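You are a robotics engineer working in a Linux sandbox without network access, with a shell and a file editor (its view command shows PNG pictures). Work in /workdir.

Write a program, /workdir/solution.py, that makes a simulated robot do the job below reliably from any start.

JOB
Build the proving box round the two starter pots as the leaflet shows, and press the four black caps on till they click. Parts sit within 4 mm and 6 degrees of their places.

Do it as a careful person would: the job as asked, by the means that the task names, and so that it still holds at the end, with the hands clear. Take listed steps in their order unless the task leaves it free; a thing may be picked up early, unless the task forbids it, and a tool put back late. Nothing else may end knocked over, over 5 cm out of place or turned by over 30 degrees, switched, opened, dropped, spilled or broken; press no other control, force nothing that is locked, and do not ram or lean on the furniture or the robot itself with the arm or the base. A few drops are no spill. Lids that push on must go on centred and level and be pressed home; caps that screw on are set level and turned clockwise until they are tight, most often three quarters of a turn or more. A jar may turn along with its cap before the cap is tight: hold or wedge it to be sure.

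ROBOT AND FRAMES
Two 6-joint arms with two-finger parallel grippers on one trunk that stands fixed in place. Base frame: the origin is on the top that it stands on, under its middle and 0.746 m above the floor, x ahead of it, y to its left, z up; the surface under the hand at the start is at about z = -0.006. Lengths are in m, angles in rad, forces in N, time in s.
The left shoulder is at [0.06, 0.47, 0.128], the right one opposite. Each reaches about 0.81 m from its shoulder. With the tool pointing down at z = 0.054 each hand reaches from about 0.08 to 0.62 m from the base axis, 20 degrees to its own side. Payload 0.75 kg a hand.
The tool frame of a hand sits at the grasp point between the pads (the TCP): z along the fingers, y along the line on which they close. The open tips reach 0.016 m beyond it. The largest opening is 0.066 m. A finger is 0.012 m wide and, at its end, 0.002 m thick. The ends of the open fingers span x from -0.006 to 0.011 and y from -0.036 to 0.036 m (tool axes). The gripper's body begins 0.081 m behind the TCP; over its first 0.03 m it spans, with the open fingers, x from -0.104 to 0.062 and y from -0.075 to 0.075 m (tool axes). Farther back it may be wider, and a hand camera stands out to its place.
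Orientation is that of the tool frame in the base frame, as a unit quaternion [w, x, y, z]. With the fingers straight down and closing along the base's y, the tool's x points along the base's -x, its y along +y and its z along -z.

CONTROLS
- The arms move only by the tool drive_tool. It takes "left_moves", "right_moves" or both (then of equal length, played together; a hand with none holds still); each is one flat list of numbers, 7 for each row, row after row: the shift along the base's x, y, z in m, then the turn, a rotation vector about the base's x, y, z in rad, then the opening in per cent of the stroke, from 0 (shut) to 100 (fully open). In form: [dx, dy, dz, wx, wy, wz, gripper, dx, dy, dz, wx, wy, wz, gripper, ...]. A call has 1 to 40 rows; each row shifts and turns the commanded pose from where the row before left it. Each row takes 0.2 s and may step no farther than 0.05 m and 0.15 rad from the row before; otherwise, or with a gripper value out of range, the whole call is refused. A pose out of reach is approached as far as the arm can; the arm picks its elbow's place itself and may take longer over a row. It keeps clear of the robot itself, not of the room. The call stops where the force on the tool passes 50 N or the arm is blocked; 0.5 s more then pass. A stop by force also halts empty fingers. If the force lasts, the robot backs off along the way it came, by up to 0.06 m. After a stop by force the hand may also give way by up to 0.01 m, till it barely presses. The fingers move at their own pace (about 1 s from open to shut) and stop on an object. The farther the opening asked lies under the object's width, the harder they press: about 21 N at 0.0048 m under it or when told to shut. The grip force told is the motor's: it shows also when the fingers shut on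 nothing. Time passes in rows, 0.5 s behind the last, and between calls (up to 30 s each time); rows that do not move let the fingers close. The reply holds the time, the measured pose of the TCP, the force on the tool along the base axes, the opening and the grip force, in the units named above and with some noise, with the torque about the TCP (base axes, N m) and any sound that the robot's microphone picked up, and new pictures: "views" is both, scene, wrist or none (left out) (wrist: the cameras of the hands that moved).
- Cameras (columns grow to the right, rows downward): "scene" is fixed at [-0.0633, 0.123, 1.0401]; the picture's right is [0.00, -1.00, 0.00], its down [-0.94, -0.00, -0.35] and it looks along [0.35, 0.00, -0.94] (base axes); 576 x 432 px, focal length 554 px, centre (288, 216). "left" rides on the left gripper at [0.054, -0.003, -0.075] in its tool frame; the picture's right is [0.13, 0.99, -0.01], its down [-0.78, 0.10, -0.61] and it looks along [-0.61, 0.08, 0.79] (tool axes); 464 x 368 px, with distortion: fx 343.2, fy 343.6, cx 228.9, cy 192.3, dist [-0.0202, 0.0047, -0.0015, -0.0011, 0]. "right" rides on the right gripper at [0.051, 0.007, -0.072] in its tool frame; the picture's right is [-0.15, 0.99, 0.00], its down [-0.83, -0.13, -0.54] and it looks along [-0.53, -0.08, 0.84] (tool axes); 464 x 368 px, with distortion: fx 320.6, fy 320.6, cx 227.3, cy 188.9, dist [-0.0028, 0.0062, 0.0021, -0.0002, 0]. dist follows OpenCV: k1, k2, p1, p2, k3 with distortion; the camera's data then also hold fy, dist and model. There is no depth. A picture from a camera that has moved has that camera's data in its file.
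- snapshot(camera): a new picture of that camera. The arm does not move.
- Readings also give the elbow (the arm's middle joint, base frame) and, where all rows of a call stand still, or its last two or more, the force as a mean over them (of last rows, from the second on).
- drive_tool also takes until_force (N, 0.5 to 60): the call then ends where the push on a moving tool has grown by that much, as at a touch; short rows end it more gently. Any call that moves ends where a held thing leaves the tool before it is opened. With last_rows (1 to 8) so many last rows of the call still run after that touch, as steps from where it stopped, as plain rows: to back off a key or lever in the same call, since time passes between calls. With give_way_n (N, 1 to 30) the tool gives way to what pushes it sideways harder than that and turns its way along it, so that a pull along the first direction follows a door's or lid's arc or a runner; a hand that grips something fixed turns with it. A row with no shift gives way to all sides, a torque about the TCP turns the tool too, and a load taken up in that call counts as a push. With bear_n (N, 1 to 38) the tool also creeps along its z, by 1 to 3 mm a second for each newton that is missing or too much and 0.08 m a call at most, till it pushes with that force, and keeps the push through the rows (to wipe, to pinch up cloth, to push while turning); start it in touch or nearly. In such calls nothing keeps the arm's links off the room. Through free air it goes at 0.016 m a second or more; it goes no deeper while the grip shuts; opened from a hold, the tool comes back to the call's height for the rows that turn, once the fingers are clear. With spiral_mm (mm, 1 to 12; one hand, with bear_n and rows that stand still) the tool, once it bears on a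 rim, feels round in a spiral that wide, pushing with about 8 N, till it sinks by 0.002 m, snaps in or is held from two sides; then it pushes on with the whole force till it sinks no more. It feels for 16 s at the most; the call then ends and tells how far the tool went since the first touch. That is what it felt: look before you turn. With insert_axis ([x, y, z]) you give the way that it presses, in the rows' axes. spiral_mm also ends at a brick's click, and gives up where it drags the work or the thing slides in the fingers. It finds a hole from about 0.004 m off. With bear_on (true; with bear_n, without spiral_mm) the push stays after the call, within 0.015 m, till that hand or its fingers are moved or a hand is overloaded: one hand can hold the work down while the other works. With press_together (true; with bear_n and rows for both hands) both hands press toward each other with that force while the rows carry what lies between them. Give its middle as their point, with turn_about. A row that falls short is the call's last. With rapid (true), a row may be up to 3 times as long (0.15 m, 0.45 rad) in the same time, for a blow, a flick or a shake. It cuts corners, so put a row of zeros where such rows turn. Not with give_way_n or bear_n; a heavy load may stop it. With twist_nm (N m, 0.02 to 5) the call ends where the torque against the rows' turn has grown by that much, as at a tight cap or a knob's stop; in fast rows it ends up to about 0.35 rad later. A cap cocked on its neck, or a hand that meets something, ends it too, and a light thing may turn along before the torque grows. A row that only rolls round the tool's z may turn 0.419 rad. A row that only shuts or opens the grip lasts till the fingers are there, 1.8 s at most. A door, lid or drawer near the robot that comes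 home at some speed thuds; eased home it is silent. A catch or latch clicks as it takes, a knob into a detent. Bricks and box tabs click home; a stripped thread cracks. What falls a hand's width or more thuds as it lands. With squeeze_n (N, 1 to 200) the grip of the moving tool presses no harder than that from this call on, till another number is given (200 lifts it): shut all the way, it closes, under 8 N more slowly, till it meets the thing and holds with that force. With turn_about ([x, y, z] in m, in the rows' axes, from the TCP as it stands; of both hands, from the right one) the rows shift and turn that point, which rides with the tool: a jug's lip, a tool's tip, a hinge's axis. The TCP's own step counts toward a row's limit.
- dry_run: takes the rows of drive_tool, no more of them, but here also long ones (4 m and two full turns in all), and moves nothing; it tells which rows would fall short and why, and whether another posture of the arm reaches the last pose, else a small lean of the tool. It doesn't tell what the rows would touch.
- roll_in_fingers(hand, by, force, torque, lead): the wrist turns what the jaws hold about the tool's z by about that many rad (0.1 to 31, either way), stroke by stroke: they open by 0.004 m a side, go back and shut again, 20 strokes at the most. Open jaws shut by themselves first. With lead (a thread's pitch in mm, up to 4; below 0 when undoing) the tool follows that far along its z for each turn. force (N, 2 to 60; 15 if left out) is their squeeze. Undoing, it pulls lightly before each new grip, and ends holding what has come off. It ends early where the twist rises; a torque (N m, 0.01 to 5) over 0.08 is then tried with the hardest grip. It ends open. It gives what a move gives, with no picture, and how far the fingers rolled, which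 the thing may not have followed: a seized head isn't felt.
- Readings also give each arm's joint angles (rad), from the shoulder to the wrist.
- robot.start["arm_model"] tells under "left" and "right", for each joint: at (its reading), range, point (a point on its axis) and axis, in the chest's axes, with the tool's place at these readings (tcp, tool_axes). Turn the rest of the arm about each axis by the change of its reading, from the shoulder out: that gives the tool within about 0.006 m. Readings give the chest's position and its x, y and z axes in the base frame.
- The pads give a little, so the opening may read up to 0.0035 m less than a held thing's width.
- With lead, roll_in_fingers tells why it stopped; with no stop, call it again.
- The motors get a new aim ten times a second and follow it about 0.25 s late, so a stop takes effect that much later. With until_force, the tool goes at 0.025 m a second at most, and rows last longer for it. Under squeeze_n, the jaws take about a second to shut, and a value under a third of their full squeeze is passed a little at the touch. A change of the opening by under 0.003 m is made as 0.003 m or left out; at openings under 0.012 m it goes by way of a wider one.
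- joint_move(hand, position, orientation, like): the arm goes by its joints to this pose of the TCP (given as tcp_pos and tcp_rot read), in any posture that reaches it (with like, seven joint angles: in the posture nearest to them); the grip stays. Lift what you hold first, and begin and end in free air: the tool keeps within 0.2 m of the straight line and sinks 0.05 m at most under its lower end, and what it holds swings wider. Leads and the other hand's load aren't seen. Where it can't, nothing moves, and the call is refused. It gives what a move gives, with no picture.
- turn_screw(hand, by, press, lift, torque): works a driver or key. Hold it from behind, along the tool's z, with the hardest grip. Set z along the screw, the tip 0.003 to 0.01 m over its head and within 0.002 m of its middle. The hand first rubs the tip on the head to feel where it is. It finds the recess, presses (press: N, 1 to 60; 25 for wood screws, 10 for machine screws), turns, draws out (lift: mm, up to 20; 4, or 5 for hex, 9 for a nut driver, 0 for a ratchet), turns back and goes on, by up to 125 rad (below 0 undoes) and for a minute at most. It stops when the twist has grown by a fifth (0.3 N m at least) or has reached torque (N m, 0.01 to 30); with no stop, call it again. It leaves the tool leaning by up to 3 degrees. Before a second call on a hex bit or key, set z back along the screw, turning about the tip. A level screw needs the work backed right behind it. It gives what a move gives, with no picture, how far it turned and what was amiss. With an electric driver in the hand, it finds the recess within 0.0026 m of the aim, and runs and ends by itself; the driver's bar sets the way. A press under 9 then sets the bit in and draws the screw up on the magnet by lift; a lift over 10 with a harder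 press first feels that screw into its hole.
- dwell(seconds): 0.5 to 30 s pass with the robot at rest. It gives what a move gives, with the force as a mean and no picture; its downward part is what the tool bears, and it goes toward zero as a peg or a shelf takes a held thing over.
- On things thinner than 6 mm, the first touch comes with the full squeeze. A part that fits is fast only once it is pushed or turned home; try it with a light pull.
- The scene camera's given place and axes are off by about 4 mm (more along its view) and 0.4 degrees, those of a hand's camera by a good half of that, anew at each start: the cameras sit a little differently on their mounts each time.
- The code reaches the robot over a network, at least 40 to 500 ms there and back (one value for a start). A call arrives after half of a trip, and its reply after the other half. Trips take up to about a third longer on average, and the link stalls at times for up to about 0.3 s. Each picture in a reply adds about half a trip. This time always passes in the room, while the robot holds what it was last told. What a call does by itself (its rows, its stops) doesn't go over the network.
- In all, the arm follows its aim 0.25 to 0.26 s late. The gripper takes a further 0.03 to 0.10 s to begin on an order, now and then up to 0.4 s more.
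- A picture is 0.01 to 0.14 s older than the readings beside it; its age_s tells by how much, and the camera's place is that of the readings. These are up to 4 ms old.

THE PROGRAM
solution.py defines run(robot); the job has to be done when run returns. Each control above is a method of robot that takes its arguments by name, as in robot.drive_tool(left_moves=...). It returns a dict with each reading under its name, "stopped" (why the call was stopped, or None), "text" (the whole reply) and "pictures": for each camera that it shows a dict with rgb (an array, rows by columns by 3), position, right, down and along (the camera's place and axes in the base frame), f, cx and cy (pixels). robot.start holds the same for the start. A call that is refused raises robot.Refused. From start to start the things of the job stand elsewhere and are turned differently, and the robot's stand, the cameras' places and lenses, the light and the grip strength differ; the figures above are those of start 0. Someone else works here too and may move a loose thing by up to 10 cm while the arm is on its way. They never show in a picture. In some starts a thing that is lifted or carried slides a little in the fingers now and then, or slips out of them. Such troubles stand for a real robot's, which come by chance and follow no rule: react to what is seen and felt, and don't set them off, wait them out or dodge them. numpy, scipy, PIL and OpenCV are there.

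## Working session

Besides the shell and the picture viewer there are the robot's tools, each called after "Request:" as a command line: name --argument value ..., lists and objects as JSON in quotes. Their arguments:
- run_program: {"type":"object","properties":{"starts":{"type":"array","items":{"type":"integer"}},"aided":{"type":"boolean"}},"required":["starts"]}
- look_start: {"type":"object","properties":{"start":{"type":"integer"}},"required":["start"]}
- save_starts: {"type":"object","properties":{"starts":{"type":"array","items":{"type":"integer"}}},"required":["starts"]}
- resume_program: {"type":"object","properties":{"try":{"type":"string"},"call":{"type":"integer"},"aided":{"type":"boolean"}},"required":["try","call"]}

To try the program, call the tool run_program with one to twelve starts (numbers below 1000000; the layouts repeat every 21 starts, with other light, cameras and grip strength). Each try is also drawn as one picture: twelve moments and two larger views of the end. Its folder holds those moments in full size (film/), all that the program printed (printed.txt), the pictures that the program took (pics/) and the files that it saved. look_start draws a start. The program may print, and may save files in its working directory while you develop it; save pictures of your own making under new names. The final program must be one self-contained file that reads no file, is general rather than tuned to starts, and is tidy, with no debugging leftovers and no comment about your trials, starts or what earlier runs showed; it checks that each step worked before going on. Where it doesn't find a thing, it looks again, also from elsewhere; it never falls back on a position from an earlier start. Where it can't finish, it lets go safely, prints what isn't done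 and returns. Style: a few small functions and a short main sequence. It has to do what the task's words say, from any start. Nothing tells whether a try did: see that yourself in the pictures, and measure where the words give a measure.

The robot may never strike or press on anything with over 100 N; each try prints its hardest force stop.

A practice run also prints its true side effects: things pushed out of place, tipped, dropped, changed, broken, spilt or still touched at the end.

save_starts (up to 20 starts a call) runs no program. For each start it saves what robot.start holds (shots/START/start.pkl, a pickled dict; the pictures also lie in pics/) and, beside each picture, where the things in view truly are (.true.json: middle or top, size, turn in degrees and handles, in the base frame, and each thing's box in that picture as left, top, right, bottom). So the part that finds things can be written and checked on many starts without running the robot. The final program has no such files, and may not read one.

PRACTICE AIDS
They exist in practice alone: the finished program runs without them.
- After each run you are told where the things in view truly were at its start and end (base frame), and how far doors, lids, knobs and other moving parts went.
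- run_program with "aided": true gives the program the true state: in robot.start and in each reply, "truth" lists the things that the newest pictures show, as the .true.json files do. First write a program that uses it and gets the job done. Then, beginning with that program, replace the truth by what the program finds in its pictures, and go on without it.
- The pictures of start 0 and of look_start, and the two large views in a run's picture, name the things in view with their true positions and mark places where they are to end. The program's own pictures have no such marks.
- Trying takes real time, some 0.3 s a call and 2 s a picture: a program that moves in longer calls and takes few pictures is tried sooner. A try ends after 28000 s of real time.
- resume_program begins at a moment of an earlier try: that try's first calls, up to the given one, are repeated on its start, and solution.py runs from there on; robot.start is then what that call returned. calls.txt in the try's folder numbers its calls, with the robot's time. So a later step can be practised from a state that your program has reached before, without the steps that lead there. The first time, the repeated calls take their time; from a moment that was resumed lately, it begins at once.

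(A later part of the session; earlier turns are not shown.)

```bash
cd /workdir && cat src/e_arm.py src/f_plan.py
```

```text
# ---------------------------------------------------------------- the arms

SLACK = np.array([0.3 * MM] * 3 + [0.0015] * 3)
PLAY = np.array([6, 11, 4, 3.5, 3, 3]) / 1000
LOWEST = np.array([-2.0, -1.2, 0.5, -2.0, 0.25, -2.95])
HIGHEST = np.array([2.0, 1.17, 2.7, 2.0, 2.12, 2.95])
STROKE = 0.066
PINCH = np.array([3, 0, 10]) * MM


class ArmModel:
    """Where an arm, its fingers and its camera truly are."""

    def __init__(self, world, name, start):
        self.world, self.name, self.white = world, name, np.array([5.1, 0.1, 0.13])
        model = start["arm_model"][name]
        self.shoulder = np.add(model["point"][1], (0, 0, start["chest position"][2]))
        sign = np.sign(model["axis"][0][2])
        self.signs = np.array([sign, 1, 1, sign, 1, sign])
        self.errors = Numbers(world, np.zeros(12), [0.015, 0.015, 0.025, 0.04, 0.03, 0.03] + [0.003] * 3 + [0.01] * 3)
        self.posture = Posture(self.shoulder, self.errors, self.readings(start))
        self.slack = Link(world, spread=SLACK)
        self.hand = Body(world, [self, self.slack])
        mount = inverse(tool_pose(self.shoulder, self.posture.readings)) @ camera_pose(start["pictures"][name])
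        self.mount = Link(world, mount, [2 * MM, 2 * MM, 3 * MM] + [0.005] * 3)
        self.read(start)
        world.arms.append(self)

    def extend(self, pose, motion):
        return self.posture.extend(pose, motion)

    def readings(self, reply):
        """The joint angles, refined by the tool's position, which is told more finely."""
        angles = np.delete(reply[self.name + "_joint angles"], 2) * self.signs
        position = tool_pose(self.shoulder, angles)[:3, 3]
        rates = jacobian(self.shoulder, angles, position)[:3]
        return angles + rates.T @ np.linalg.solve(rates @ rates.T + 0.01 * np.eye(3),
                                                  reply[self.name + "_tcp_pos"] - position)

    def read(self, reply):
        readings = self.readings(reply)
        kept = math.exp(-norm(readings - self.posture.readings) / 0.5)
        self.world.covariance[self.slack.slot] *= kept
        self.world.covariance[:, self.slack.slot] *= kept
        self.slack.value = stepped(frame(), kept * difference(self.slack.value, frame()))
        self.slack.loosen(SLACK * math.sqrt(1 - kept ** 2))
        self.posture = Posture(self.shoulder, self.errors, readings)
        self.gap = reply[self.name + "_finger_gap"]
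        self.fingers = self.fingers_at(self.posture, self.slack)
        frames = joint_frames(self.shoulder, self.posture.angles)
        self.limbs = [Body(self.world, [Offset(frames[joint])], shape) for joint, shape in LIMBS.items()]

    def fingers_at(self, *chain):
        return [Body(self.world, [*chain, Offset(frame(side * self.gap / 2 * EY))], shape)
                for side, shape in FINGERS.items()]

    def as_read(self, angles):
        return 2 * angles - Posture(self.shoulder, self.errors, angles).angles

    def solve(self, pose):
        """The true joint angles for a pose of the tool, or None where it is out of comfortable reach."""
        angles = joint_angles(self.shoulder, pose)
        return angles if angles is not None and (LOWEST < angles).all() and (angles < HIGHEST).all() else None

    def view_of(self, picture, lasting=False):
        """The picture as a view. A lasting view stays valid when the arm has moved on."""
        slack = self.slack
        if lasting:
            slack = Link(self.world, self.slack.value)
            slack.derive(self.slack.rows())
        self.view = View(self.world, [self.posture, slack, self.mount], picture, self.white, self)
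        self.view.robot += self.fingers_at(self.posture, slack) if lasting else self.fingers
        return self.view


class Arm(ArmModel):
    """Drives an arm. Each joint trails its aim by a bias and by its play, against the way it last went."""

    def __init__(self, robot, world, name):
        super().__init__(world, name, robot.start)
        self.robot, self.held, self.opening = robot, None, STROKE
        self.aim, self.bias = tool_pose(self.shoulder, self.posture.readings), np.zeros(6)
        self.view_of(robot.start["pictures"][name])
        self.sounds, self.intent = "", []
        self.home = self.solve(frame((0.3, 0.95 * self.shoulder[1], 0.3), DOWN))

    @property
    def other(self):
        return next(arm for arm in self.world.arms if arm is not self)

    def take_in(self, reply):
        for arm in self.world.arms:
            arm.read(reply)
        self.sounds += reply["text"]
        return reply

    def look(self, lasting=False):
        return self.view_of(self.send([], views="wrist")["pictures"][self.name], lasting)

    def send(self, aims, **options):
        """Leads the aim through these joint angles, a row or more for each."""
        rows, percent = [], 100 * self.opening / STROKE
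        for pose in (tool_pose(self.shoulder, angles) for angles in aims):
            step = difference(pose, self.aim)
            count = 1 + int(max(norm(step[:3]) / 0.049, norm(step[3:]) / 0.149))
            rows += [[*(step / count).tolist(), percent]] * count
            self.aim = pose
        rows.append([0, 0, 0, 0, 0, 0, percent])
        for first in range(0, len(rows), 40):
            moves = {self.name + "_moves": sum(rows[first:first + 40], [])}
            reply = self.take_in(self.robot.drive_tool(**moves, **options))
            if reply["stopped"]:
                self.aim = tool_pose(self.shoulder, self.posture.readings + self.bias)
                raise Trouble(f"the {self.name} arm was stopped: {reply['stopped']}")
        return reply

    def follow(self, path, free=True):
        """Goes through true joint angles. In free air, what the joints fall short by updates the bias."""
        goals = np.array([self.posture.readings] + [self.as_read(angles) for angles in path])
        ways = np.clip(np.diff(goals, axis=0) / 0.0003, -1, 1)
        self.send([goals[0] + self.bias, *(goals[1:] + self.bias + PLAY * ways)])
        aim = joint_angles(self.shoulder, self.aim)
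        if free:
            lag = aim - self.posture.readings
            moved = (abs(self.posture.readings - goals[0]) > 0.001) & (abs(ways[-1]) == 1)
            self.bias = np.where(moved, lag - PLAY * ways[-1], np.clip(self.bias, lag - PLAY, lag + PLAY))

    def glide(self, goal, pace=12 * MM, free=True):
        """Moves the hand along a straight line, slowing down at the end."""
        start, unslack = self.hand.pose, inverse(self.slack.value)
        step = difference(goal, start)
        length = max(norm(step[:3]), 0.15 * norm(step[3:]))
        path = [joint_angles(self.shoulder, stepped(start, share * step) @ unslack) for share in eased(length / pace)]
        if any(angles is None for angles in path):
            raise Trouble("out of reach")
        self.follow(path, free)

    def settle_at(self, goal, points, tolerance):
        """Corrects the hand till these points of the tool frame are where goal has them."""
        for _ in range(6):
            if norm((apply(goal, points) - apply(self.hand.pose, points)) * (1, 1, 0.5), axis=1).max() < tolerance:
                return True
            self.glide(goal, 6 * MM)
        return False

    def open_to(self, opening):
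        self.opening = min(opening, STROKE)
        self.send([])


def eased(rows):
    """Shares of a way that takes so many rows at full pace, with a soft start and end."""
    count = 1 + int(1.5 * rows + min(2 * rows, 1.5))
    return (1 - np.cos(np.pi * np.arange(1, count + 1) / count)) / 2


# ---------------------------------------------------------------- finding ways and viewpoints

def arm_cloud(arm, angles, gap):
    """Points all over an arm in some posture, and the room that each of them should have."""
    frames = joint_frames(arm.shoulder, angles)
    fingers = np.vstack([shape.cloud + side * gap / 2 * EY for side, shape in FINGERS.items()])
    limbs = np.vstack([apply(frames[joint], shape.cloud) for joint, shape in LIMBS.items()])
    wanted = np.r_[4 * MM - 0.1 * fingers[:, 2], np.minimum(0.11 * norm(limbs - frames[6][:3, 3], axis=1), 30 * MM)]
    return np.vstack([apply(frames[6], fingers), limbs]), wanted


class Room:
    """All that an arm and what it holds must keep off."""

    def __init__(self, arm, ignore=None):
        world, other = arm.world, arm.other
        postures = [other.home] if ignore else [other.posture.angles, *other.intent]
        clouds = [body.cloud() for body in world.bodies if body not in (ignore, arm.held)]
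        self.arm, self.floor = arm, world.table.pose[2, 3]
        self.things = cKDTree(np.vstack(clouds + [-EZ]), balanced_tree=False)
        self.other = cKDTree(np.vstack([arm_cloud(other, angles, other.gap)[0] for angles in postures]))
        self.load = apply(inverse(arm.hand.pose), arm.held.cloud()[::3]) if arm.held else np.zeros((0, 3))

    def crowding(self, angles, gap, extra=0.0):
        """0 where the arm has all the room it wants, 1 where it touches something."""
        points, wanted = arm_cloud(self.arm, angles, gap)
        points = np.vstack([points, apply(tool_pose(self.arm.shoulder, angles), self.load)])
        wanted = np.r_[wanted, np.full(len(self.load), 5 * MM)] + extra
        room = np.minimum.reduce([self.things.query(points, distance_upper_bound=0.035 + extra)[0] - MM,
                                  self.other.query(points, distance_upper_bound=0.06 + extra)[0] - 0.025,
                                  0.7 * (points[:, 2] - self.floor) + 2 * MM])
        return max(0.0, 1 - (room / wanted).min())


def joint_path(arm, corners):
    """Rows that lead through these postures."""
    corners = np.array(corners)
    lengths = [max(norm(step[:3] * (0.5, 0.45, 0.35)) / 0.045, norm(difference(*poses)[3:]) / 0.13, abs(step).max() / 0.2)
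               for step, poses in zip(np.diff(corners, axis=0),
                                      itertools.pairwise(tool_pose(arm.shoulder, angles) for angles in corners))]
    marks = np.r_[0, np.cumsum(lengths)] + 1e-9 * np.arange(len(corners))
    return np.array([np.interp(eased(marks[-1]) * marks[-1], marks, column) for column in corners.T]).T


def lifted(arm, angles, height, inward):
    """The posture with the wrist higher up and nearer to the shoulder."""
    pose = raised(tool_pose(arm.shoulder, angles), height)
    for pull in np.arange(inward, inward + 0.2, 0.02):
        above = joint_angles(arm.shoulder, frame(-pull * rot(EZ * angles[0])[:, 0]) @ pose)
        if above is not None and above[2] > LOWEST[2]:
            above[3:] += np.round((angles - above)[3:] / (2 * np.pi)) * 2 * np.pi
            return np.clip(above, LOWEST, HIGHEST)
    return angles


def path_crowding(room, path, limit):
    places = np.array([tool_pose(room.arm.shoulder, angles)[:3, 3] for angles in path])
    from_ends = np.minimum(norm(places - places[0], axis=1), norm(places - places[-1], axis=1))
    worst = 0.0
    for angles, distance in zip(path, from_ends):
        if worst < limit and distance > 5 * MM:
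            worst = max(worst, room.crowding(angles, max(room.arm.gap, room.arm.opening), min(0.3 * distance, 20 * MM)))
    return worst


def travel(arm, goal):
    """Takes the arm to a posture by the lowest way that is clear."""
    room, start = Room(arm), arm.posture.angles
    rise = tool_pose(arm.shoulder, goal)[2, 3] - arm.hand.pose[2, 3]
    best, least = None, 0.75
    for attempt in range(40):
        height = min(0.03 * attempt, RANDOM.uniform(0.1, 0.25))
        inward = RANDOM.uniform(0, 0.15, 2) * (attempt > 4) * (RANDOM.random(2) < 0.6)
        over = [lifted(arm, start, max(height + min(rise, 0), 0) + max(rise, 0), inward[0]),
                lifted(arm, goal, max(height - max(rise, 0), 0) - min(rise, 0), inward[1])]
        path = joint_path(arm, [start, *over, goal])
        crowding = path_crowding(room, path, least)
        if crowding < least:
            best, least = path, crowding
        if least <= 0.015 * attempt:
            break
    if best is None:
        raise Trouble(f"no clear way for the {arm.name} arm")
    arm.follow(best)


def park(arm):
    arm.intent = []
    if abs(arm.home - arm.posture.angles).max() > 0.1:
        travel(arm, arm.home)


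def viewpoints(arm, focus, distances, slopes, tries=600):
    """Clear postures from which the hand's camera has focus before it, beyond the fingertips."""
    room, sight = Room(arm), unit(np.array([-0.6, 0, 0.8]))
    for _ in range(tries):
        axes = (rot(EZ * RANDOM.uniform(0, 2 * np.pi)) @ rot(EY * RANDOM.uniform(*slopes) * DEG)
                @ rot(EZ * RANDOM.uniform(0, 2 * np.pi)) @ DOWN @ rot(EY * math.asin(0.6)))
        angles = arm.solve(frame(focus - axes @ (sight * RANDOM.uniform(*distances) + arm.mount.value[:3, 3]), axes))
        if angles is not None and abs(angles[3]) < 1.4 and room.crowding(angles, STROKE, 15 * MM) == 0:
            yield angles


def doubt(body, reference, view=None):
    """How far off the body's foot may lie against the reference, once the view has been used."""
    world, motion = body.world, body.motion() - reference.motion()
    rows = np.vstack([motion[:3] + np.cross(motion[3:].T, point).T for point in apply(body.pose, body.feet)])
    variance = np.einsum("ij,ij", rows @ world.covariance, rows)
    if view:
        bodies = [item for item in (body, reference) if item.shape]
        modes = free_modes([view], bodies)
        precision = np.eye(modes.shape[1])
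        for _, edges in expected_edges([view], bodies, modes):
            precision += edges.rates.T * edges.precision @ edges.rates
        rows = rows @ modes
        variance -= np.einsum("ij,ij", rows - rows @ np.linalg.inv(precision), rows)
    return math.sqrt(max(variance, 0) / len(body.feet))


def watch(arm, body, reference):
    """Takes the arm to where its camera tells most about the body's place against the reference."""
    def promise(angles):
        view, posture = copy.copy(arm.view), Posture(arm.shoulder, arm.errors, arm.as_read(angles))
        view.chain = [posture, arm.slack, arm.mount]
        view.robot = arm.fingers_at(posture) + arm.other.fingers + arm.other.limbs
        return doubt(body, reference, view) * (1 + 0.03 * norm(angles - arm.posture.angles))

    focus = (body.middle + body.pose[:3, 3]) / 2
    for distances in ((0.17, 0.3), (0.3, 0.5)):
        choices = list(itertools.islice(viewpoints(arm, focus, distances, (15, 80)), 25))
        if choices:
            arm.opening = STROKE
            travel(arm, min(choices, key=promise))
            return True
    return False
```

```bash
cd /workdir && cat src/h_parts.py src/j_handle.py src/z_dev.py src/z_run1.py
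```

```text
# ---------------------------------------------------------------- the parts and their seats

def grips(point, width, turns, lean):
    """Ways to pinch a part at a point (mm): turned about its z, then leaning about the line of closing."""
    return [SimpleNamespace(point=np.array(point) * MM, width=width * MM,
                            axes=rot(EZ * angle * DEG) @ rot(EY * slant * DEG) @ DOWN)
            for angle in turns for slant in np.arange(-lean, lean + 1, 7.5)]


# How many turns about its z leave a part the same, how deep it goes into its seat (mm), and its grips.
HANDLING = {
    BASE: (2, 0, []),
    DISH: (2, 5, grips((0, 0, 15), 52, [0], 60)),
    SHELF: (2, 5, grips((0, 0, 39), 10, [90], 60) + grips((0, 0, 39), 44, [0], 60)),
    RYE: (1, 6, grips((0, 0, 55), 53, range(0, 360, 15), 45)),
    WHEAT: (1, 6, grips((0, 0, 55), 53, range(0, 360, 15), 45)),
    POST: (1, TENON, grips((0, 0, 98), 20, range(0, 360, 90), 75)),
    PANEL: (2, POST_TOP - TENON, grips((0, 0, 87), 4, [0], 60)),
    PANE: (2, POST_TOP - TENON, grips((0, 0, 87), 4, [0], 60)),
    LID: (1, PIN_TOP - POST_TOP, grips((0, -16, 20), 12, [0, 180], 60)),
    CAP: (24, PIN_TOP - POST_TOP - LID_TOP, grips((0, 0, 11.5), 20, [0], 60)),
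    THERMOMETER: (24, 42, grips((0, 0, 51), 32, [0], 60)),
}


class Part(Body):
    """A part of the kit."""

    def __init__(self, world, shape):
        super().__init__(world, [Link(world)], shape, sized=True)
        count, entry, self.grips = HANDLING[shape]
        self.entry, self.seat = entry * MM * world.scale, None
        self.alike = [turn(EZ * 2 * np.pi * k / count) for k in range(count)]
        lowest = shape.corners[shape.corners[:, 2] < 0.1 * MM]
        self.feet = np.array([(-1, -1, 0), (1, -1, 0), (1, 1, 0), (-1, 1, 0)]) * lowest.max(0)

    def hold(self, grip):
        """The pose of the tool in the part's frame."""
        return frame(grip.point * self.scale, grip.axes) @ frame(-PINCH)


class Seat:
    """A place on the base (mm, degrees). It follows its guides: points on the parts in other seats."""

    def __init__(self, name, shape, place, angle=0, guides=()):
        self.name, self.shape, self.guides, self.part = name, shape, guides, None
        self.place, self.axes = np.array(place) * MM, rot(EZ * angle * DEG)

    def nominal(self, base):
        return base.pose @ frame(self.place * base.scale, self.axes)

    def pose(self, base):
        if not self.guides:
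            return self.nominal(base)
        meant = apply(base.pose, [np.array(point) * MM * base.scale for _, point in self.guides])
        found = np.array([apply(seat.part.pose @ inverse(seat.nominal(base)), point)
                          for (seat, _), point in zip(self.guides, meant)])
        middle, levers = meant.mean(0), meant - meant.mean(0)
        twist = np.cross(levers, found - meant)[:, 2].sum() / ((levers ** 2).sum() + 1e-6)
        shift = (found - meant).mean(0) * (1, 1, 0)
        return frame(middle + shift, rot(EZ * twist)) @ frame(-middle) @ self.nominal(base)


def leaflet():
    """The seats, in the order in which they are filled."""
    eaves = BOARD + POST_TOP - TENON
    dish, shelf = Seat("water dish", DISH, (0, 0, BOARD)), Seat("pot shelf", SHELF, (0, 0, BOARD))
    pots = [Seat(name, shape, (x, 0, BOARD + SHELF_TOP), 0, [(shelf, (x, 0, BOARD + SHELF_TOP))])
            for name, shape, x in (("rye pot", RYE, -RING), ("wheat pot", WHEAT, RING))]
    posts = [Seat(f"post {k + 1}", POST, (*corner, BOARD - TENON), 90 * k) for k, corner in enumerate(CORNERS)]
    tops = [(post, (*corner, eaves)) for post, corner in zip(posts, CORNERS)]
    panels = [Seat(f"{name} end panel", PANEL, (side, 0, BOARD), 90,
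                   [(post, (x, 0.85 * y, z)) for post, (x, y, z) in tops if x == side])
              for name, side in (("left", -85), ("right", 85))]
    panes = [Seat(f"{name} pane", PANE, (0, side, BOARD), 0,
                  [(post, (0.91 * x, y, z)) for post, (x, y, z) in tops if y == side])
             for name, side in (("back", 50), ("front", -50))]
    lid = Seat("lid", LID, (0, 0, eaves), 0, tops)
    caps = [Seat(f"cap {k + 1}", CAP, (*corner, eaves + LID_TOP), 0, [(posts[k], (*corner, eaves + 15))])
            for k, corner in enumerate(CORNERS)]
    thermometer = Seat("thermometer", THERMOMETER, (*VENT, eaves + LID_TOP - 42), 0, [(lid, (*VENT, eaves))])
    return [dish, shelf, *pots, *posts, *panels, *panes, lid, *caps, thermometer]


# ---------------------------------------------------------------- handling parts

STANDOFF, LIFT, HOVER, SPARE, RELEASE = 0.05, 0.035, 0.015, 0.016, 0.007


def best_posture(room, poses, opening, lift):
    """Of some poses of the tool, the handiest one: its cost and its number."""
    arm, choices = room.arm, []
    for number, pose in enumerate(poses):
        angles = arm.solve(pose) if pose[2, 2] < -0.25 else None
        if angles is not None:
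            postures = [angles, arm.solve(backed(pose, STANDOFF)), arm.solve(raised(pose, lift))]
            if all(item is not None and abs(item - angles).max() < 1 for item in postures):
                elbow, wrist = np.min(postures, axis=0)[[2, 4]]
                cost = 1 + pose[2, 2] + max(1.1 - elbow, 0) ** 2 + max(0.7 - wrist, 0) + 0.1 * angles[3] ** 2
                choices.append((cost + 0.01 * angles[5] ** 2, number, postures))
    best = (np.inf, 0)
    for cost, number, postures in sorted(choices):
        if cost < best[0]:
            crowding = max(room.crowding(angles, opening) for angles in postures[:2])
            if crowding < 0.8:
                best = min(best, (cost + 2 * crowding ** 2, number))
    return best


def plan_move(part, goal):
    """The arm and the grip that best bring the part from where it lies to goal, or None.

    A part that slides deep into its seat may be let go a little early, to keep the hand off the box.
    """
    best = SimpleNamespace(cost=np.inf)
    for room in [Room(arm, part) for arm in part.world.arms]:
        for grip in sorted(part.grips, key=lambda item: item.axes[2, 2]):
            holds, width = [alike @ part.hold(grip) for alike in part.alike], grip.width * part.scale
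            if 2 + min((part.pose @ hold)[2, 2] for hold in holds) + (goal @ holds[0])[2, 2] > best.cost:
                continue
            take, first = best_posture(room, [part.pose @ hold for hold in holds], min(width + SPARE, STROKE), LIFT)
            for early in np.arange(0, min(part.entry - 0.025, 0.03), 0.007) if part.entry > 0.03 else [0]:
                if take + 30 * early < best.cost:
                    poses = [raised(goal, early) @ hold for hold in holds]
                    give, second = best_posture(room, poses, width + RELEASE, part.entry + HOVER - early)
                    if take + give + 30 * early < best.cost:
                        best = SimpleNamespace(cost=take + give + 30 * early, part=part, arm=room.arm, width=width,
                                               take=holds[first], give=holds[second], early=early)
    return best if best.cost < np.inf else None


def next_move(seats, parts, base):
    """Shares out the parts among the seats, and gives the seat and the plan that are easiest now."""
    plans = [[plan_move(part, seat.pose(base)) for part in parts] for seat in seats]
    costs = np.array([[plan.cost if plan else 10 for plan in row] for row in plans])
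    row, column = min(zip(*linear_sum_assignment(costs ** 2)), key=lambda pair: costs[pair])
    return seats[row], plans[row][column]


def pinch_frame(arm):
    return arm.hand.pose @ frame(PINCH)


def track(views, body, shift, twist, about=None, widest=1):
    """Fits a body that may have moved a little since it was last seen, or, failing that, more."""
    for factor in (1, 4, 12)[:widest]:
        memory = body.world.remember()
        body.loosen(factor * np.array(shift), factor * np.array(twist), about)
        result = fit(views, [body], 0.3 if body.shape is PANE else 0.45)
        if result.good:
            return True
        body.world.recall(memory)
    return False


def pick(part, plan):
    arm = plan.arm
    arm.opening = STROKE
    travel(arm, arm.solve(backed(part.pose @ plan.take, STANDOFF)))
    if not track([arm.look()], part, 0.3, 0.3, frame(part.middle), 2):
        raise Trouble("it is not where it was")
    goal = part.pose @ plan.take
    arm.opening = min(plan.width + SPARE, STROKE)
    arm.glide(backed(goal, 0.03))
    arm.settle_at(backed(goal, 0.03), [PINCH], 1.5 * MM)
    arm.glide(goal)
    arm.settle_at(goal, [PINCH], 0.8 * MM)
    arm.open_to(0)
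    if not -5 * MM < arm.gap - plan.width < 3 * MM:
        raise Trouble("the fingers missed it")
    part.put(arm.hand.pose @ inverse(plan.give), arm.hand)
    part.loosen((1.5, 0.4, 1.5), (1.5, 2.5, 1.5), pinch_frame(arm))
    arm.held = part
    arm.glide(raised(goal, LIFT))


def carry_to(arm, pose):
    """The pose of the tool that puts the held part at pose."""
    return pose @ inverse(arm.held.pose) @ arm.hand.pose


def check_hold(arm, seat, base, views):
    track(views, base, (0.1, 0.1, 0), (0, 0, 0.05), widest=3)
    for guide, _ in seat.guides:
        track(views, guide.part, (0.1, 0.1, 0.02), (0.05, 0.05, 0.3))
    return track(views, arm.held, (0.4, 0.1, 0.4), (0.3, 0.7, 0.3), pinch_frame(arm), 3)


def insert(arm, seat, base, early):
    part = arm.held
    above = arm.solve(carry_to(arm, raised(seat.pose(base), part.entry + HOVER)))
    if above is None:
        raise Trouble("its seat is out of reach")
    travel(arm, above)
    check_hold(arm, seat, base, [arm.look()])
    down = carry_to(arm, seat.pose(base))
    arm.intent = [joint_angles(arm.shoulder, pose) for pose in (down, raised(down, part.entry / 2), backed(down, STANDOFF))]
    cameras = [arm, arm.other] if watch(arm.other, part, base) else [arm]
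    for attempt in range(4):
        arm.glide(carry_to(arm, raised(seat.pose(base), part.entry + 6 * MM)))
        check_hold(arm, seat, base, [camera.look() for camera in cameras])
        down, feet = carry_to(arm, seat.pose(base)), apply(inverse(arm.hand.pose) @ part.pose, part.feet)
        arm.settle_at(raised(down, part.entry + 2.5 * MM), feet, 0.5 * MM)
        entered = raised(down, max(part.entry - 10 * MM, -2 * MM))
        arm.glide(entered, 3 * MM, free=False)
        note("entered", arm, seat, base)
        if part.pose[2, 3] - seat.pose(base)[2, 3] < max(part.entry - 6 * MM, 2 * MM):
            arm.glide(raised(down, early or -2 * MM), 8 * MM, free=False)
            note("down", arm, seat, base)
            break
    return cameras


def release(arm, parent):
    part, arm.held = arm.held, None
    arm.send([arm.posture.readings + arm.bias])
    part.attach(parent)
    arm.open_to(arm.gap + RELEASE + 2 * MM)
    arm.glide(backed(arm.hand.pose, STANDOFF))


import pickle, time, sys, traceback
SHAPES = {k: v for k, v in list(globals().items()) if isinstance(v, Shape)}
SHAPES.update({'F%d' % k: v for k, v in FINGERS.items()}); SHAPES.update({'L%d' % k: v for k, v in LIMBS.items()})
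NAME = {id(v): k for k, v in SHAPES.items()}
DEV = SimpleNamespace(calls=0, fits=0, truth={}, log=None, time=0)
np.set_printoptions(precision=1, suppress=True, linewidth=200)
def log(*a):
    if DEV.log: print('[%d %.0fs cpu%.0f]' % (DEV.calls, DEV.time, time.process_time()), *a, file=DEV.log, flush=True)
class Spy:
    def __init__(s, robot):
        s.robot, s.start, s.Refused = robot, robot.start, robot.Refused
        DEV.log = open('dev.txt', 'w'); s.f = open('calls.pkl', 'wb'); pickle.dump(('start', {}, robot.start), s.f)
    def __getattr__(s, name):
        def call(**kw):
            r = getattr(s.robot, name)(**kw); DEV.calls += 1; DEV.time = r.get('time', 0); DEV.last = r
            pickle.dump((name, kw, r), s.f); s.f.flush()
            if r.get('pictures') and 'truth' in r: DEV.truth = r['truth']
            if r['stopped']: log('STOPPED', r['stopped'])
            for k in r:
                if 'sound' in k: log('SOUND', k, r[k])
            return r
        return call
class Dump(pickle.Pickler):
    def persistent_id(s, o):
        if isinstance(o, Shape): return ('shape', NAME[id(o)])
        if isinstance(o, Spy): return ('none',)
        if isinstance(o, type) and o.__name__ in globals() and o.__module__ == Shape.__module__: return ('class', o.__name__)
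        if isinstance(o, np.ndarray) and o.dtype == np.float32 and o.ndim == 3 and o.shape[2] == 3: return ('img', cv2.imencode('.png', o.astype(np.uint8))[1].tobytes())
_fit = fit
def fit(views, bodies, *a, **k):
    DEV.fits += 1
    if DEV.log and DEV.dump:
        os.makedirs('fits', exist_ok=True)
        keep = [(arm, arm.view) for arm in bodies[0].world.arms]
        for arm, v in keep: arm.view = v if v in views else None
        Dump(open('fits/%d.pkl' % DEV.fits, 'wb')).dump((views, bodies, a, k))
        for arm, v in keep: arm.view = v
    before = bodies[0].pose; r = _fit(views, bodies, *a, **k); d = difference(bodies[0].pose, before)
    log('  fit#%d' % DEV.fits, NAME[id(bodies[0].shape)], ''.join(v.arm.name[0] if v.arm else 's' for v in views), 'ok' if r.good else 'BAD', '%.2f/%d/%.1f' % (r.support, r.amount, r.surprise), d[:3] / MM, d[3:] / DEG)
    return r
DEV.dump = True
_settle = Arm.settle_at
def settle_at(s, goal, points, tol):
    c = DEV.calls; e0 = (apply(s.hand.pose, points) - apply(goal, points)).mean(0) / MM; r = _settle(s, goal, points, tol)
    log('  settle', e0, '->', (apply(s.hand.pose, points) - apply(goal, points)).mean(0) / MM, DEV.calls - c, r); return r
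Arm.settle_at = settle_at
def note(tag, arm, seat, base, part=None):
    d = difference((part or arm.held).pose, seat.pose(base))
    log(' ', tag, d[:3] @ base.pose[:3, :3] / MM, d[3:] @ base.pose[:3, :3] / DEG, 'F', DEV.last.get(arm.name + '_ft_force'), 'gap %.1f' % (arm.gap / MM))
TRUE = {'proving box base': BASE, 'water dish': DISH, 'pot shelf': SHELF, 'rye starter pot': RYE, 'wheat starter pot': WHEAT, 'corner post': POST, 'window pane': PANE, 'end panel': PANEL, 'proving box lid': LID, 'dial thermometer': THERMOMETER, 'post cap': CAP}
def why(room, angles, gap, ignore=None, extra=0):
    a = room.arm; p, wd = arm_cloud(a, angles, gap); T = tool_pose(a.shoulder, angles)
    p = np.vstack([p, apply(T, room.load)]); wd = np.r_[wd, np.full(len(room.load), .005)] + extra
    d = np.array([room.things.query(p)[0] - .0015, room.other.query(p)[0] - .025, .7 * (p[:, 2] - room.floor) + .002]) / wd
    k, i = np.unravel_index(d.argmin(), d.shape)
    who = NAME.get(id(min([b for b in a.world.bodies if b not in (ignore, a.held)], key=lambda b: norm(b.cloud() - p[i], axis=1).min()).shape)) if k == 0 else ('', 'arm', 'floor')[k]
    return '%.2f %s %s' % (1 - d.min(), who, (apply(inverse(T), p[i]) / MM).round().astype(int).tolist())
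def run(robot):
    robot = Spy(robot)
    try: run1(robot)
    except Exception: log(traceback.format_exc()); print(traceback.format_exc()[-600:])
def run1(robot):
    w = World(); arms = [Arm(robot, w, n) for n in ('left', 'right')]
    T = robot.start['truth']; s = T[0]['size'][0] / .22; w.size.value = np.array([s]); w.covariance[0, 0] = .01 ** 2; z0 = T[0]['foot_top_z'][0]
    for t in T:
        if t['name'] not in TRUE or t['tilt'] > 45: continue
        b = Part(w, TRUE[t['name']]); R = rot(EZ * t['yaw'] * DEG)
        b.put(frame(t['centre'] - R @ b.shape.middle * s + EZ * (-.005 - z0), R), w.table)
        b.loosen((2, 2, .6 * (b.shape is not BASE)), (t['tilt'], t['tilt'], 1), frame(b.middle)); w.bodies.append(b)
    base = w.bodies[0]
    for a in arms: fit([a.view], a.fingers); a.follow(joint_path(a, [a.posture.angles, lifted(a, a.posture.angles, .3 - a.hand.pose[2, 3], 0)]))
    for a in arms: park(a)
    for a in arms:
        for k in range(4):
            travel(a, next(viewpoints(a, base.middle, (.3, .36), (5, 35)))); v = a.look(); fit([v], [base]); fit([v], a.fingers)
        park(a)
    seats = leaflet()
    for first in seats:
        c = [b for b in w.bodies if b.shape is first.shape and not b.seat]
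        if not c: continue
        seat, plan = next_move([x for x in seats if x.shape is first.shape and not x.part], c, base); arm, part = plan.arm, plan.part
        park(arm.other)
        log('PLAN', seat.name, arm.name, '%.2f' % plan.cost, 'lean %.0f' % (math.asin(plan.give[2, 0]) / DEG), 'early %.0f' % (plan.early / MM))
        pick(part, plan); log('  picked gap %.1f of %.1f' % (arm.gap / MM, plan.width / MM))
        track([arm.look()], part, .1, .1, pinch_frame(arm), 3)
        cams = insert(arm, seat, base, plan.early)
        release(arm, base); seat.part, part.seat = part, seat
        views = [c.look() for c in cams]
        track(views, base, (0.1, 0.1, 0), (0, 0, 0.05), widest=3); track(views, part, 1, 1, widest=2); note('FINAL', arm, seat, base, part)
        arm.intent = []
    for a in arms: park(a)
```

View /workdir/start0/pics/000_scene.png

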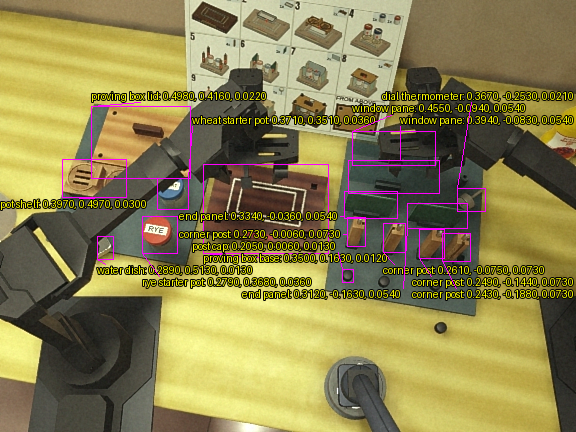

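```bash
cd /workdir && ls runs runs/009_start0 runs/009_start0/film | head -60; cat runs/009_start0/dev.txt | cut -c1-150 | head -120
```

```text
runs:
002_start0
003_start18
003_start19
004_start18
004_start19
005_start18
006_start1
006_start11
006_start13
006_start14
006_start2
006_start3
006_start4
006_start5
006_start7
006_start8
008_start0
008_start2
009_start0
010_start0

runs/009_start0:
calls.pkl
calls.txt
dev.txt
film
film.png
fits
pics
printed.txt
solution.py

runs/009_start0/film:
00_0s.png
01_27s.png
02_56s.png
03_97s.png
04_125s.png
05_160s.png
06_207s.png
07_258s.png
08_329s.png
09_431s.png
10_532s.png
11_623s.png
[0 0s cpu1]   fit#1 F-1 l ok 0.68/71/1.3 [0. 0. 0.] [0. 0. 0.]
[1 2s cpu1]   fit#2 F-1 r ok 0.85/17/0.6 [-0. -0.  0.] [-0.  0. -0.]
[6 22s cpu1]   fit#3 BASE l ok 0.87/320/1.2 [ 0.4 -0.4  0.8] [ 0.   0.  -0.3]
[6 22s cpu1]   fit#4 F-1 l ok 0.67/70/0.3 [-0.  -0.   0.1] [-0.  0.  0.]
[8 28s cpu1]   fit#5 BASE l ok 0.88/403/1.4 [ 0.7 -0.8 -1.8] [-0.   0.   0.1]
[8 28s cpu1]   fit#6 F-1 l ok 0.66/69/0.3 [ 0.  -0.   0.1] [-0. -0. -0.]
[11 43s cpu1]   fit#7 BASE l ok 0.90/365/0.9 [ 0.4 -0.3 -1.2] [-0.   0.  -0.1]
[11 43s cpu1]   fit#8 F-1 l ok 0.66/69/0.4 [0.  0.  0.2] [-0. -0.  0.]
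[13 50s cpu1]   fit#9 BASE l ok 0.85/313/1.6 [ 0.6 -0.4 -0.6] [-0.   0.  -0.2]
[13 50s cpu1]   fit#10 F-1 l ok 0.66/69/0.2 [ 0. -0.  0.] [ 0. -0.  0.]
[17 69s cpu1]   fit#11 BASE r ok 0.92/372/1.7 [-0.3  0.   0.2] [-0.  -0.  -0.1]
[17 69s cpu2]   fit#12 F-1 r ok 0.68/61/2.1 [-1.1 -1.1  3.8] [ 0.1 -0.1  0.2]
[20 86s cpu2]   fit#13 BASE r ok 0.89/407/2.2 [0.5 0.4 0.7] [-0.   0.   0.1]
[20 86s cpu2]   fit#14 F-1 r ok 0.73/61/0.6 [ 0.   0.1 -0. ] [ 0. -0.  0.]
[22 91s cpu2]   fit#15 BASE r ok 0.87/280/0.9 [0.5 0.2 0.3] [-0.  -0.   0.1]
[22 91s cpu2]   fit#16 F-1 r ok 0.71/61/0.4 [0.  0.  0.1] [ 0. -0.  0.]
[24 98s cpu2]   fit#17 BASE r ok 0.93/292/0.5 [ 0.1  0.  -0. ] [0. 0. 0.]
[24 98s cpu2]   fit#18 F-1 r ok 0.69/61/0.4 [-0.  0. -0.] [0. 0. 0.]
[25 106s cpu2] PLAN water dish left 0.01 lean 0 early 0
[27 112s cpu2]   fit#19 DISH l ok 0.78/57/1.6 [ 2.  -1.8 -0.6] [ 0.1 -0.1 -0.2]
[34 125s cpu2]   settle [-0.1 -2.2  0.1] -> [-0.2 -1.   1.8] 6 False
[41 137s cpu2]   settle [ 0.9  0.2 -0.8] -> [ 1.2 -1.6 -0.9] 6 False
[43 142s cpu2]   picked gap 53.1 of 53.5
[44 143s cpu2]   fit#20 DISH l ok 0.72/57/1.7 [1.7 1.3 1.4] [ 1.1 -1.9 -0. ]
[46 153s cpu2]   fit#21 BASE l ok 0.90/83/1.5 [ 0.1 -0.  -0.1] [-0.  0. -0.]
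[46 153s cpu2]   fit#22 DISH l ok 0.57/57/0.6 [ 0.  -0.1  0.2] [ 0.3 -0.1 -0.1]
[50 165s cpu3]   fit#23 BASE lr ok 0.84/231/1.6 [ 0.1 -0.2 -0.2] [0. 0. 0.]
[50 165s cpu3]   fit#24 DISH lr ok 0.65/79/1.6 [-0.2 -0.5  0.3] [ 0.9 -0.4  0.2]
[53 170s cpu3]   settle [-2.2 -1.4  3.8] -> [ 0.1  0.1 -0.3] 3 True
[54 173s cpu3]   entered [1.5 2.8 4.3] [ 0.8 -0.4 -0.2] F [-0.4, 1.0, 8.3] gap 53.1
[57 178s cpu3]   fit#25 BASE lr ok 0.84/233/1.2 [ 0.1 -0.  -0.1] [ 0. -0.  0.]
[57 178s cpu3]   fit#26 DISH lr ok 0.67/79/1.0 [-0.1 -0.1 -0.1] [ 0.1 -0.3  0. ]
[63 188s cpu3]   settle [-1.3  1.1  2.2] -> [-2.1  1.3 -1. ] 6 False
[64 190s cpu3]   entered [1.5 1.  0.8] [ 0.  -0.3  0.2] F [-0.3, -1.2, 8.3] gap 53.1
[65 192s cpu3]   down [1.5 1.1 0.6] [ 0.3 -0.3 -0.1] F [2.5, -1.7, 10.0] gap 53.1
[70 200s cpu3]   fit#27 BASE lr ok 0.85/329/1.2 [ 0.   0.1 -0. ] [-0.  0.  0.]
[70 200s cpu3]   fit#28 DISH lr ok 0.61/75/1.5 [0.2 0.3 0.6] [ 0.9 -0.5 -0. ]
[70 200s cpu3]   FINAL [1.1 1.2 1.3] [ 0.6  0.7 -0.1] F [-1.1, 0.1, -5.6] gap 62.1
[71 207s cpu3] PLAN pot shelf left 0.00 lean 0 early 0
[73 214s cpu4]   fit#29 SHELF l ok 0.86/165/2.6 [ 3.6 -1.5  0.6] [ 0.2 -0.2 -0.6]
[74 217s cpu4]   settle [-0.9 -0.3  0.5] -> [-0.9 -0.3  0.5] 0 True
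[75 219s cpu4]   settle [ 0.2  0.1 -0.9] -> [ 0.2  0.1 -0.9] 0 True
[77 223s cpu4]   picked gap 9.6 of 10.3
[78 225s cpu4]   fit#30 SHELF l ok 0.69/154/1.4 [ 1.2 -0.1  1.8] [ 0.3 -0.5  0.1]
[80 232s cpu4]   fit#31 BASE l ok 0.85/33/0.8 [-0.1 -0.   0.1] [ 0. -0. -0.]
[80 232s cpu4]   fit#32 SHELF l ok 0.69/163/0.3 [-0.1 -0.   0. ] [0.  0.1 0.1]
[84 245s cpu4]   fit#33 BASE lr ok 0.65/139/1.7 [ 0.  -0.2 -0.1] [0. 0. 0.]
[84 245s cpu4]   fit#34 SHELF lr ok 0.68/316/1.2 [ 0.1  0.1 -0.2] [-0.  -0.   0.1]
[90 255s cpu4]   settle [-1.3  0.3  2.3] -> [-0.2  0.1  0.4] 6 False
[91 258s cpu4]   entered [-0.   1.2  1.3] [-0.  -0.4  0.4] F [-3.6, 4.0, 7.1] gap 9.6
[92 260s cpu4]   down [-0.1  1.2  1.3] [-0.  -0.4  0.3] F [1.3, -1.4, 9.9] gap 9.6
[97 268s cpu5]   fit#35 BASE lr ok 0.73/165/1.7 [-0.  -0.1  0. ] [-0.  0.  0.]
[97 268s cpu5]   fit#36 SHELF lr ok 0.76/338/1.4 [ 0.6  0.5 -0. ] [ 0.4 -0.7 -0.1]
[97 268s cpu5]   FINAL [-0.3  0.6  1.3] [0.5 0.  0.2] F [-0.1, 0.8, -4.6] gap 18.6
[98 277s cpu5] PLAN rye pot left 0.00 lean 0 early 0
[100 283s cpu5]   fit#37 RYE l ok 0.82/71/2.3 [ 2.3 -0.7  0.4] [ 0.1  0.4 -0.5]
[107 296s cpu5]   settle [-1.5 -1.3 -2.5] -> [-0.4 -1.1 -2.3] 6 False
[114 309s cpu5]   settle [ 2.9 -0.1  1.8] -> [ 2.  -1.7  1.9] 6 False
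[116 313s cpu5]   picked gap 52.5 of 54.5
[117 314s cpu5]   fit#38 RYE l ok 0.65/85/2.9 [-3.7  3.  -2.8] [ 1.   1.2 -0.1]
[119 320s cpu5]   fit#39 BASE l ok 0.90/63/1.0 [ 0.   0.1 -0. ] [-0.  0. -0.]
[119 320s cpu5]   fit#40 SHELF l ok 0.64/76/1.4 [-0.1  0.  -0. ] [-0.1 -0.1  0.1]
[119 320s cpu5]   fit#41 RYE l ok 0.65/87/2.6 [-1.5  0.6  0.2] [0.6 1.5 0. ]
[123 334s cpu5]   fit#42 BASE lr ok 0.74/161/1.2 [-0.  -0.1 -0.1] [ 0.   0.  -0.1]
[123 334s cpu6]   fit#43 SHELF lr ok 0.70/227/1.6 [ 0.   0.1 -0.1] [-0.   0.1  0.1]
[123 334s cpu6]   fit#44 RYE lr ok 0.60/128/1.7 [ 0.7 -0.7 -0.3] [-0.7 -0.6 -0.1]
[129 344s cpu6]   settle [ 3.8 -2.5  7.8] -> [0.  0.4 0.1] 6 False
[130 347s cpu6]   entered [2.  4.3 6. ] [ 1.  -0.5  0. ] F [2.3, -0.9, 12.3] gap 52.5
[133 351s cpu6]   fit#45 BASE lr ok 0.74/166/1.2 [ 0.1 -0.1 -0. ] [ 0.  0. -0.]
[133 351s cpu6]   fit#46 SHELF lr ok 0.68/218/3.7 [ 0.4 -0.3 -0.1] [-0.   0.1  0. ]
[133 351s cpu6]   fit#47 RYE lr ok 0.62/129/2.5 [ 0.1 -1.  -0.1] [-1.  -0.1 -0.4]
[139 362s cpu6]   settle [-0.4 -1.5  5.2] -> [-2.7  1.3 -1.5] 6 False
[140 365s cpu6]   entered [1.5 1.5 4.4] [ 0.4 -0.1 -0.1] F [-1.4, -0.9, 13.4] gap 52.5
[143 369s cpu6]   fit#48 BASE lr ok 0.73/169/1.3 [-0.1 -0.  -0. ] [-0.  0. -0.]
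[143 369s cpu6]   fit#49 SHELF lr ok 0.68/215/2.1 [ 0.2 -0.2 -0.1] [ 0.   0.  -0.1]
[143 369s cpu6]   fit#50 RYE lr ok 0.59/129/1.2 [ 0.  -0.3 -0.1] [-0.3 -0.1 -0.3]
[149 380s cpu6]   settle [-0.3 -0.7  4.7] -> [-1.2 -0.7 -0. ] 6 False
[150 383s cpu6]   entered [1.  0.8 3.4] [ 0.3 -0.3  0.1] F [0.1, -1.9, 12.3] gap 52.5
[153 388s cpu6]   fit#51 BASE lr ok 0.75/170/0.9 [-0. -0. -0.] [-0.  0. -0.]
[153 388s cpu6]   fit#52 SHELF lr ok 0.67/195/3.3 [ 0.1  0.4 -0. ] [-0.   0.  -0.1]
[153 388s cpu6]   fit#53 RYE lr ok 0.64/132/3.4 [-0.   1.4  0.1] [ 1.4 -0.   0.2]
[159 398s cpu6]   settle [-1.8  2.8  1.7] -> [-0.5 -1.  -0.3] 6 False
[160 401s cpu6]   entered [0.7 0.1 3.8] [ 0.3 -0.4  0.2] F [-0.6, -0.3, 14.1] gap 52.5
[165 410s cpu6]   fit#54 BASE lr ok 0.75/182/1.0 [ 0.  -0.1  0. ] [ 0.  0. -0.]
[165 410s cpu6]   fit#55 RYE lr ok 0.69/124/2.0 [ 0.1 -0.1 -1.3] [ 0.6  1.  -0.2]
[165 410s cpu6]   FINAL [ 0.7 -0.   2.5] [-0.7 -0.   0. ] F [-0.2, -0.6, -5.6] gap 61.4
[166 419s cpu6] PLAN wheat pot left 0.00 lean 0 early 0
[168 424s cpu7]   fit#56 WHEAT l ok 0.77/72/2.2 [ 1.7 -0.7  0. ] [ 0.3  0.4 -0.5]
[169 426s cpu7]   settle [-0.6  1.1 -0.6] -> [-0.6  1.1 -0.6] 0 True
[170 429s cpu7]   settle [-0.1  0.1  1.2] -> [-0.1  0.1  1.2] 0 True
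[172 434s cpu7]   picked gap 53.1 of 54.6
[173 435s cpu7]   fit#57 WHEAT l ok 0.61/89/0.6 [-0.6  0.  -0.7] [ 0.   0.6 -0.2]
[175 442s cpu7]   fit#58 BASE l ok 0.92/18/0.2 [-0.  0. -0.] [ 0.  0. -0.]
[175 442s cpu7]   fit#59 SHELF l ok 0.69/29/1.7 [ 0.2 -0.1  0. ] [-0.  -0.  -0.1]
[175 442s cpu7]   fit#60 WHEAT l ok 0.57/90/0.4 [-0.2  0.2  0. ] [ 0.2  0.2 -0. ]
[179 455s cpu7]   fit#61 BASE lr ok 0.82/141/1.2 [0.  0.  0.1] [-0. -0.  0.]
[179 455s cpu7]   fit#62 SHELF lr ok 0.60/80/1.4 [ 0.1  0.1 -0. ] [-0. -0. -0.]
[179 455s cpu7]   fit#63 WHEAT lr ok 0.56/129/0.9 [ 0.2 -0.1  0.2] [-0.2 -0.3 -0. ]
[185 465s cpu7]   settle [-1.3 -0.7  2.9] -> [2.3 0.5 0.8] 6 False
[186 468s cpu7]   entered [2.3 0.8 1.9] [ 0.4 -0.8  0.1] F [4.9, -4.2, 9.5] gap 53.1
[187 470s cpu7]   down [2.3 0.7 2. ] [ 0.5 -0.7  0.3] F [2.5, -1.4, 7.6] gap 53.1
[192 479s cpu7]   fit#64 BASE lr ok 0.83/154/0.6 [-0. -0.  0.] [-0.  0.  0.]
[192 479s cpu7]   fit#65 WHEAT lr ok 0.72/137/1.8 [-0.6  0.9  0.1] [ 0.9  0.9 -0.2]
[192 479s cpu7]   FINAL [ 1.6 -0.   2.1] [-0.6 -0.1  0.2] F [1.5, -1.2, -3.5] gap 62.1
[193 488s cpu9] PLAN post 4 left 0.06 lean -7 early 0
[195 493s cpu9]   fit#66 POST l ok 0.79/71/1.8 [ 2.3 -0.   0.7] [-0.1  0.1 -0.1]
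[201 504s cpu9]   settle [ 0.1 -0.7 -3.7] -> [ 0.3  0.8 -0.7] 5 True
[208 518s cpu9]   settle [ 1.2 -1.2  4.8] -> [-0.1 -1.3 -0.7] 6 False
[210 522s cpu9]   picked gap 19.8 of 20.6
[211 523s cpu9]   fit#67 POST l ok 0.71/87/0.5 [ 0.3  1.  -0.4] [ 0.6 -0.1 -0.4]
[213 532s cpu9]   fit#68 BASE l ok 0.88/53/1.8 [-0.1 -0.4  0. ] [-0.  0.  0.]
[213 532s cpu9]   fit#69 POST l ok 0.67/83/0.3 [-0.  -0.2 -0. ] [-0.1  0.  -0.2]
[217 545s cpu9]   fit#70 BASE lr ok 0.72/166/1.6 [-0.1 -0.  -0. ] [-0.   0.  -0.1]
[217 545s cpu9]   fit#71 POST lr ok 0.75/149/1.9 [-0.1  0.3  0.6] [-0.1  0.  -0.3]
[222 554s cpu9]   settle [0.2 2.2 3.6] -> [-0.2  0.   0.4] 5 True
[223 557s cpu9]   entered [0.3 0.1 8.3] [-0. -0.  0.] F [0.4, -1.1, 2.8] gap 19.8
[224 559s cpu9]   down [ 0.4  0.5 -0.2] [0.  0.  0.1] F [-0.8, 0.1, 3.1] gap 19.8
[229 567s cpu9]   fit#72 BASE lr ok 0.73/217/1.4 [-0.  -0.1  0. ] [-0. -0. -0.]
[229 567s cpu9]   fit#73 POST lr ok 0.72/130/0.7 [-0.4  0.2  0.2] [-0.1  0.1  0.2]
[229 567s cpu9]   FINAL [0.3 0.1 0. ] [-0.1 -0.1  0.2] F [-0.5, 0.7, -4.1] gap 28.8
```

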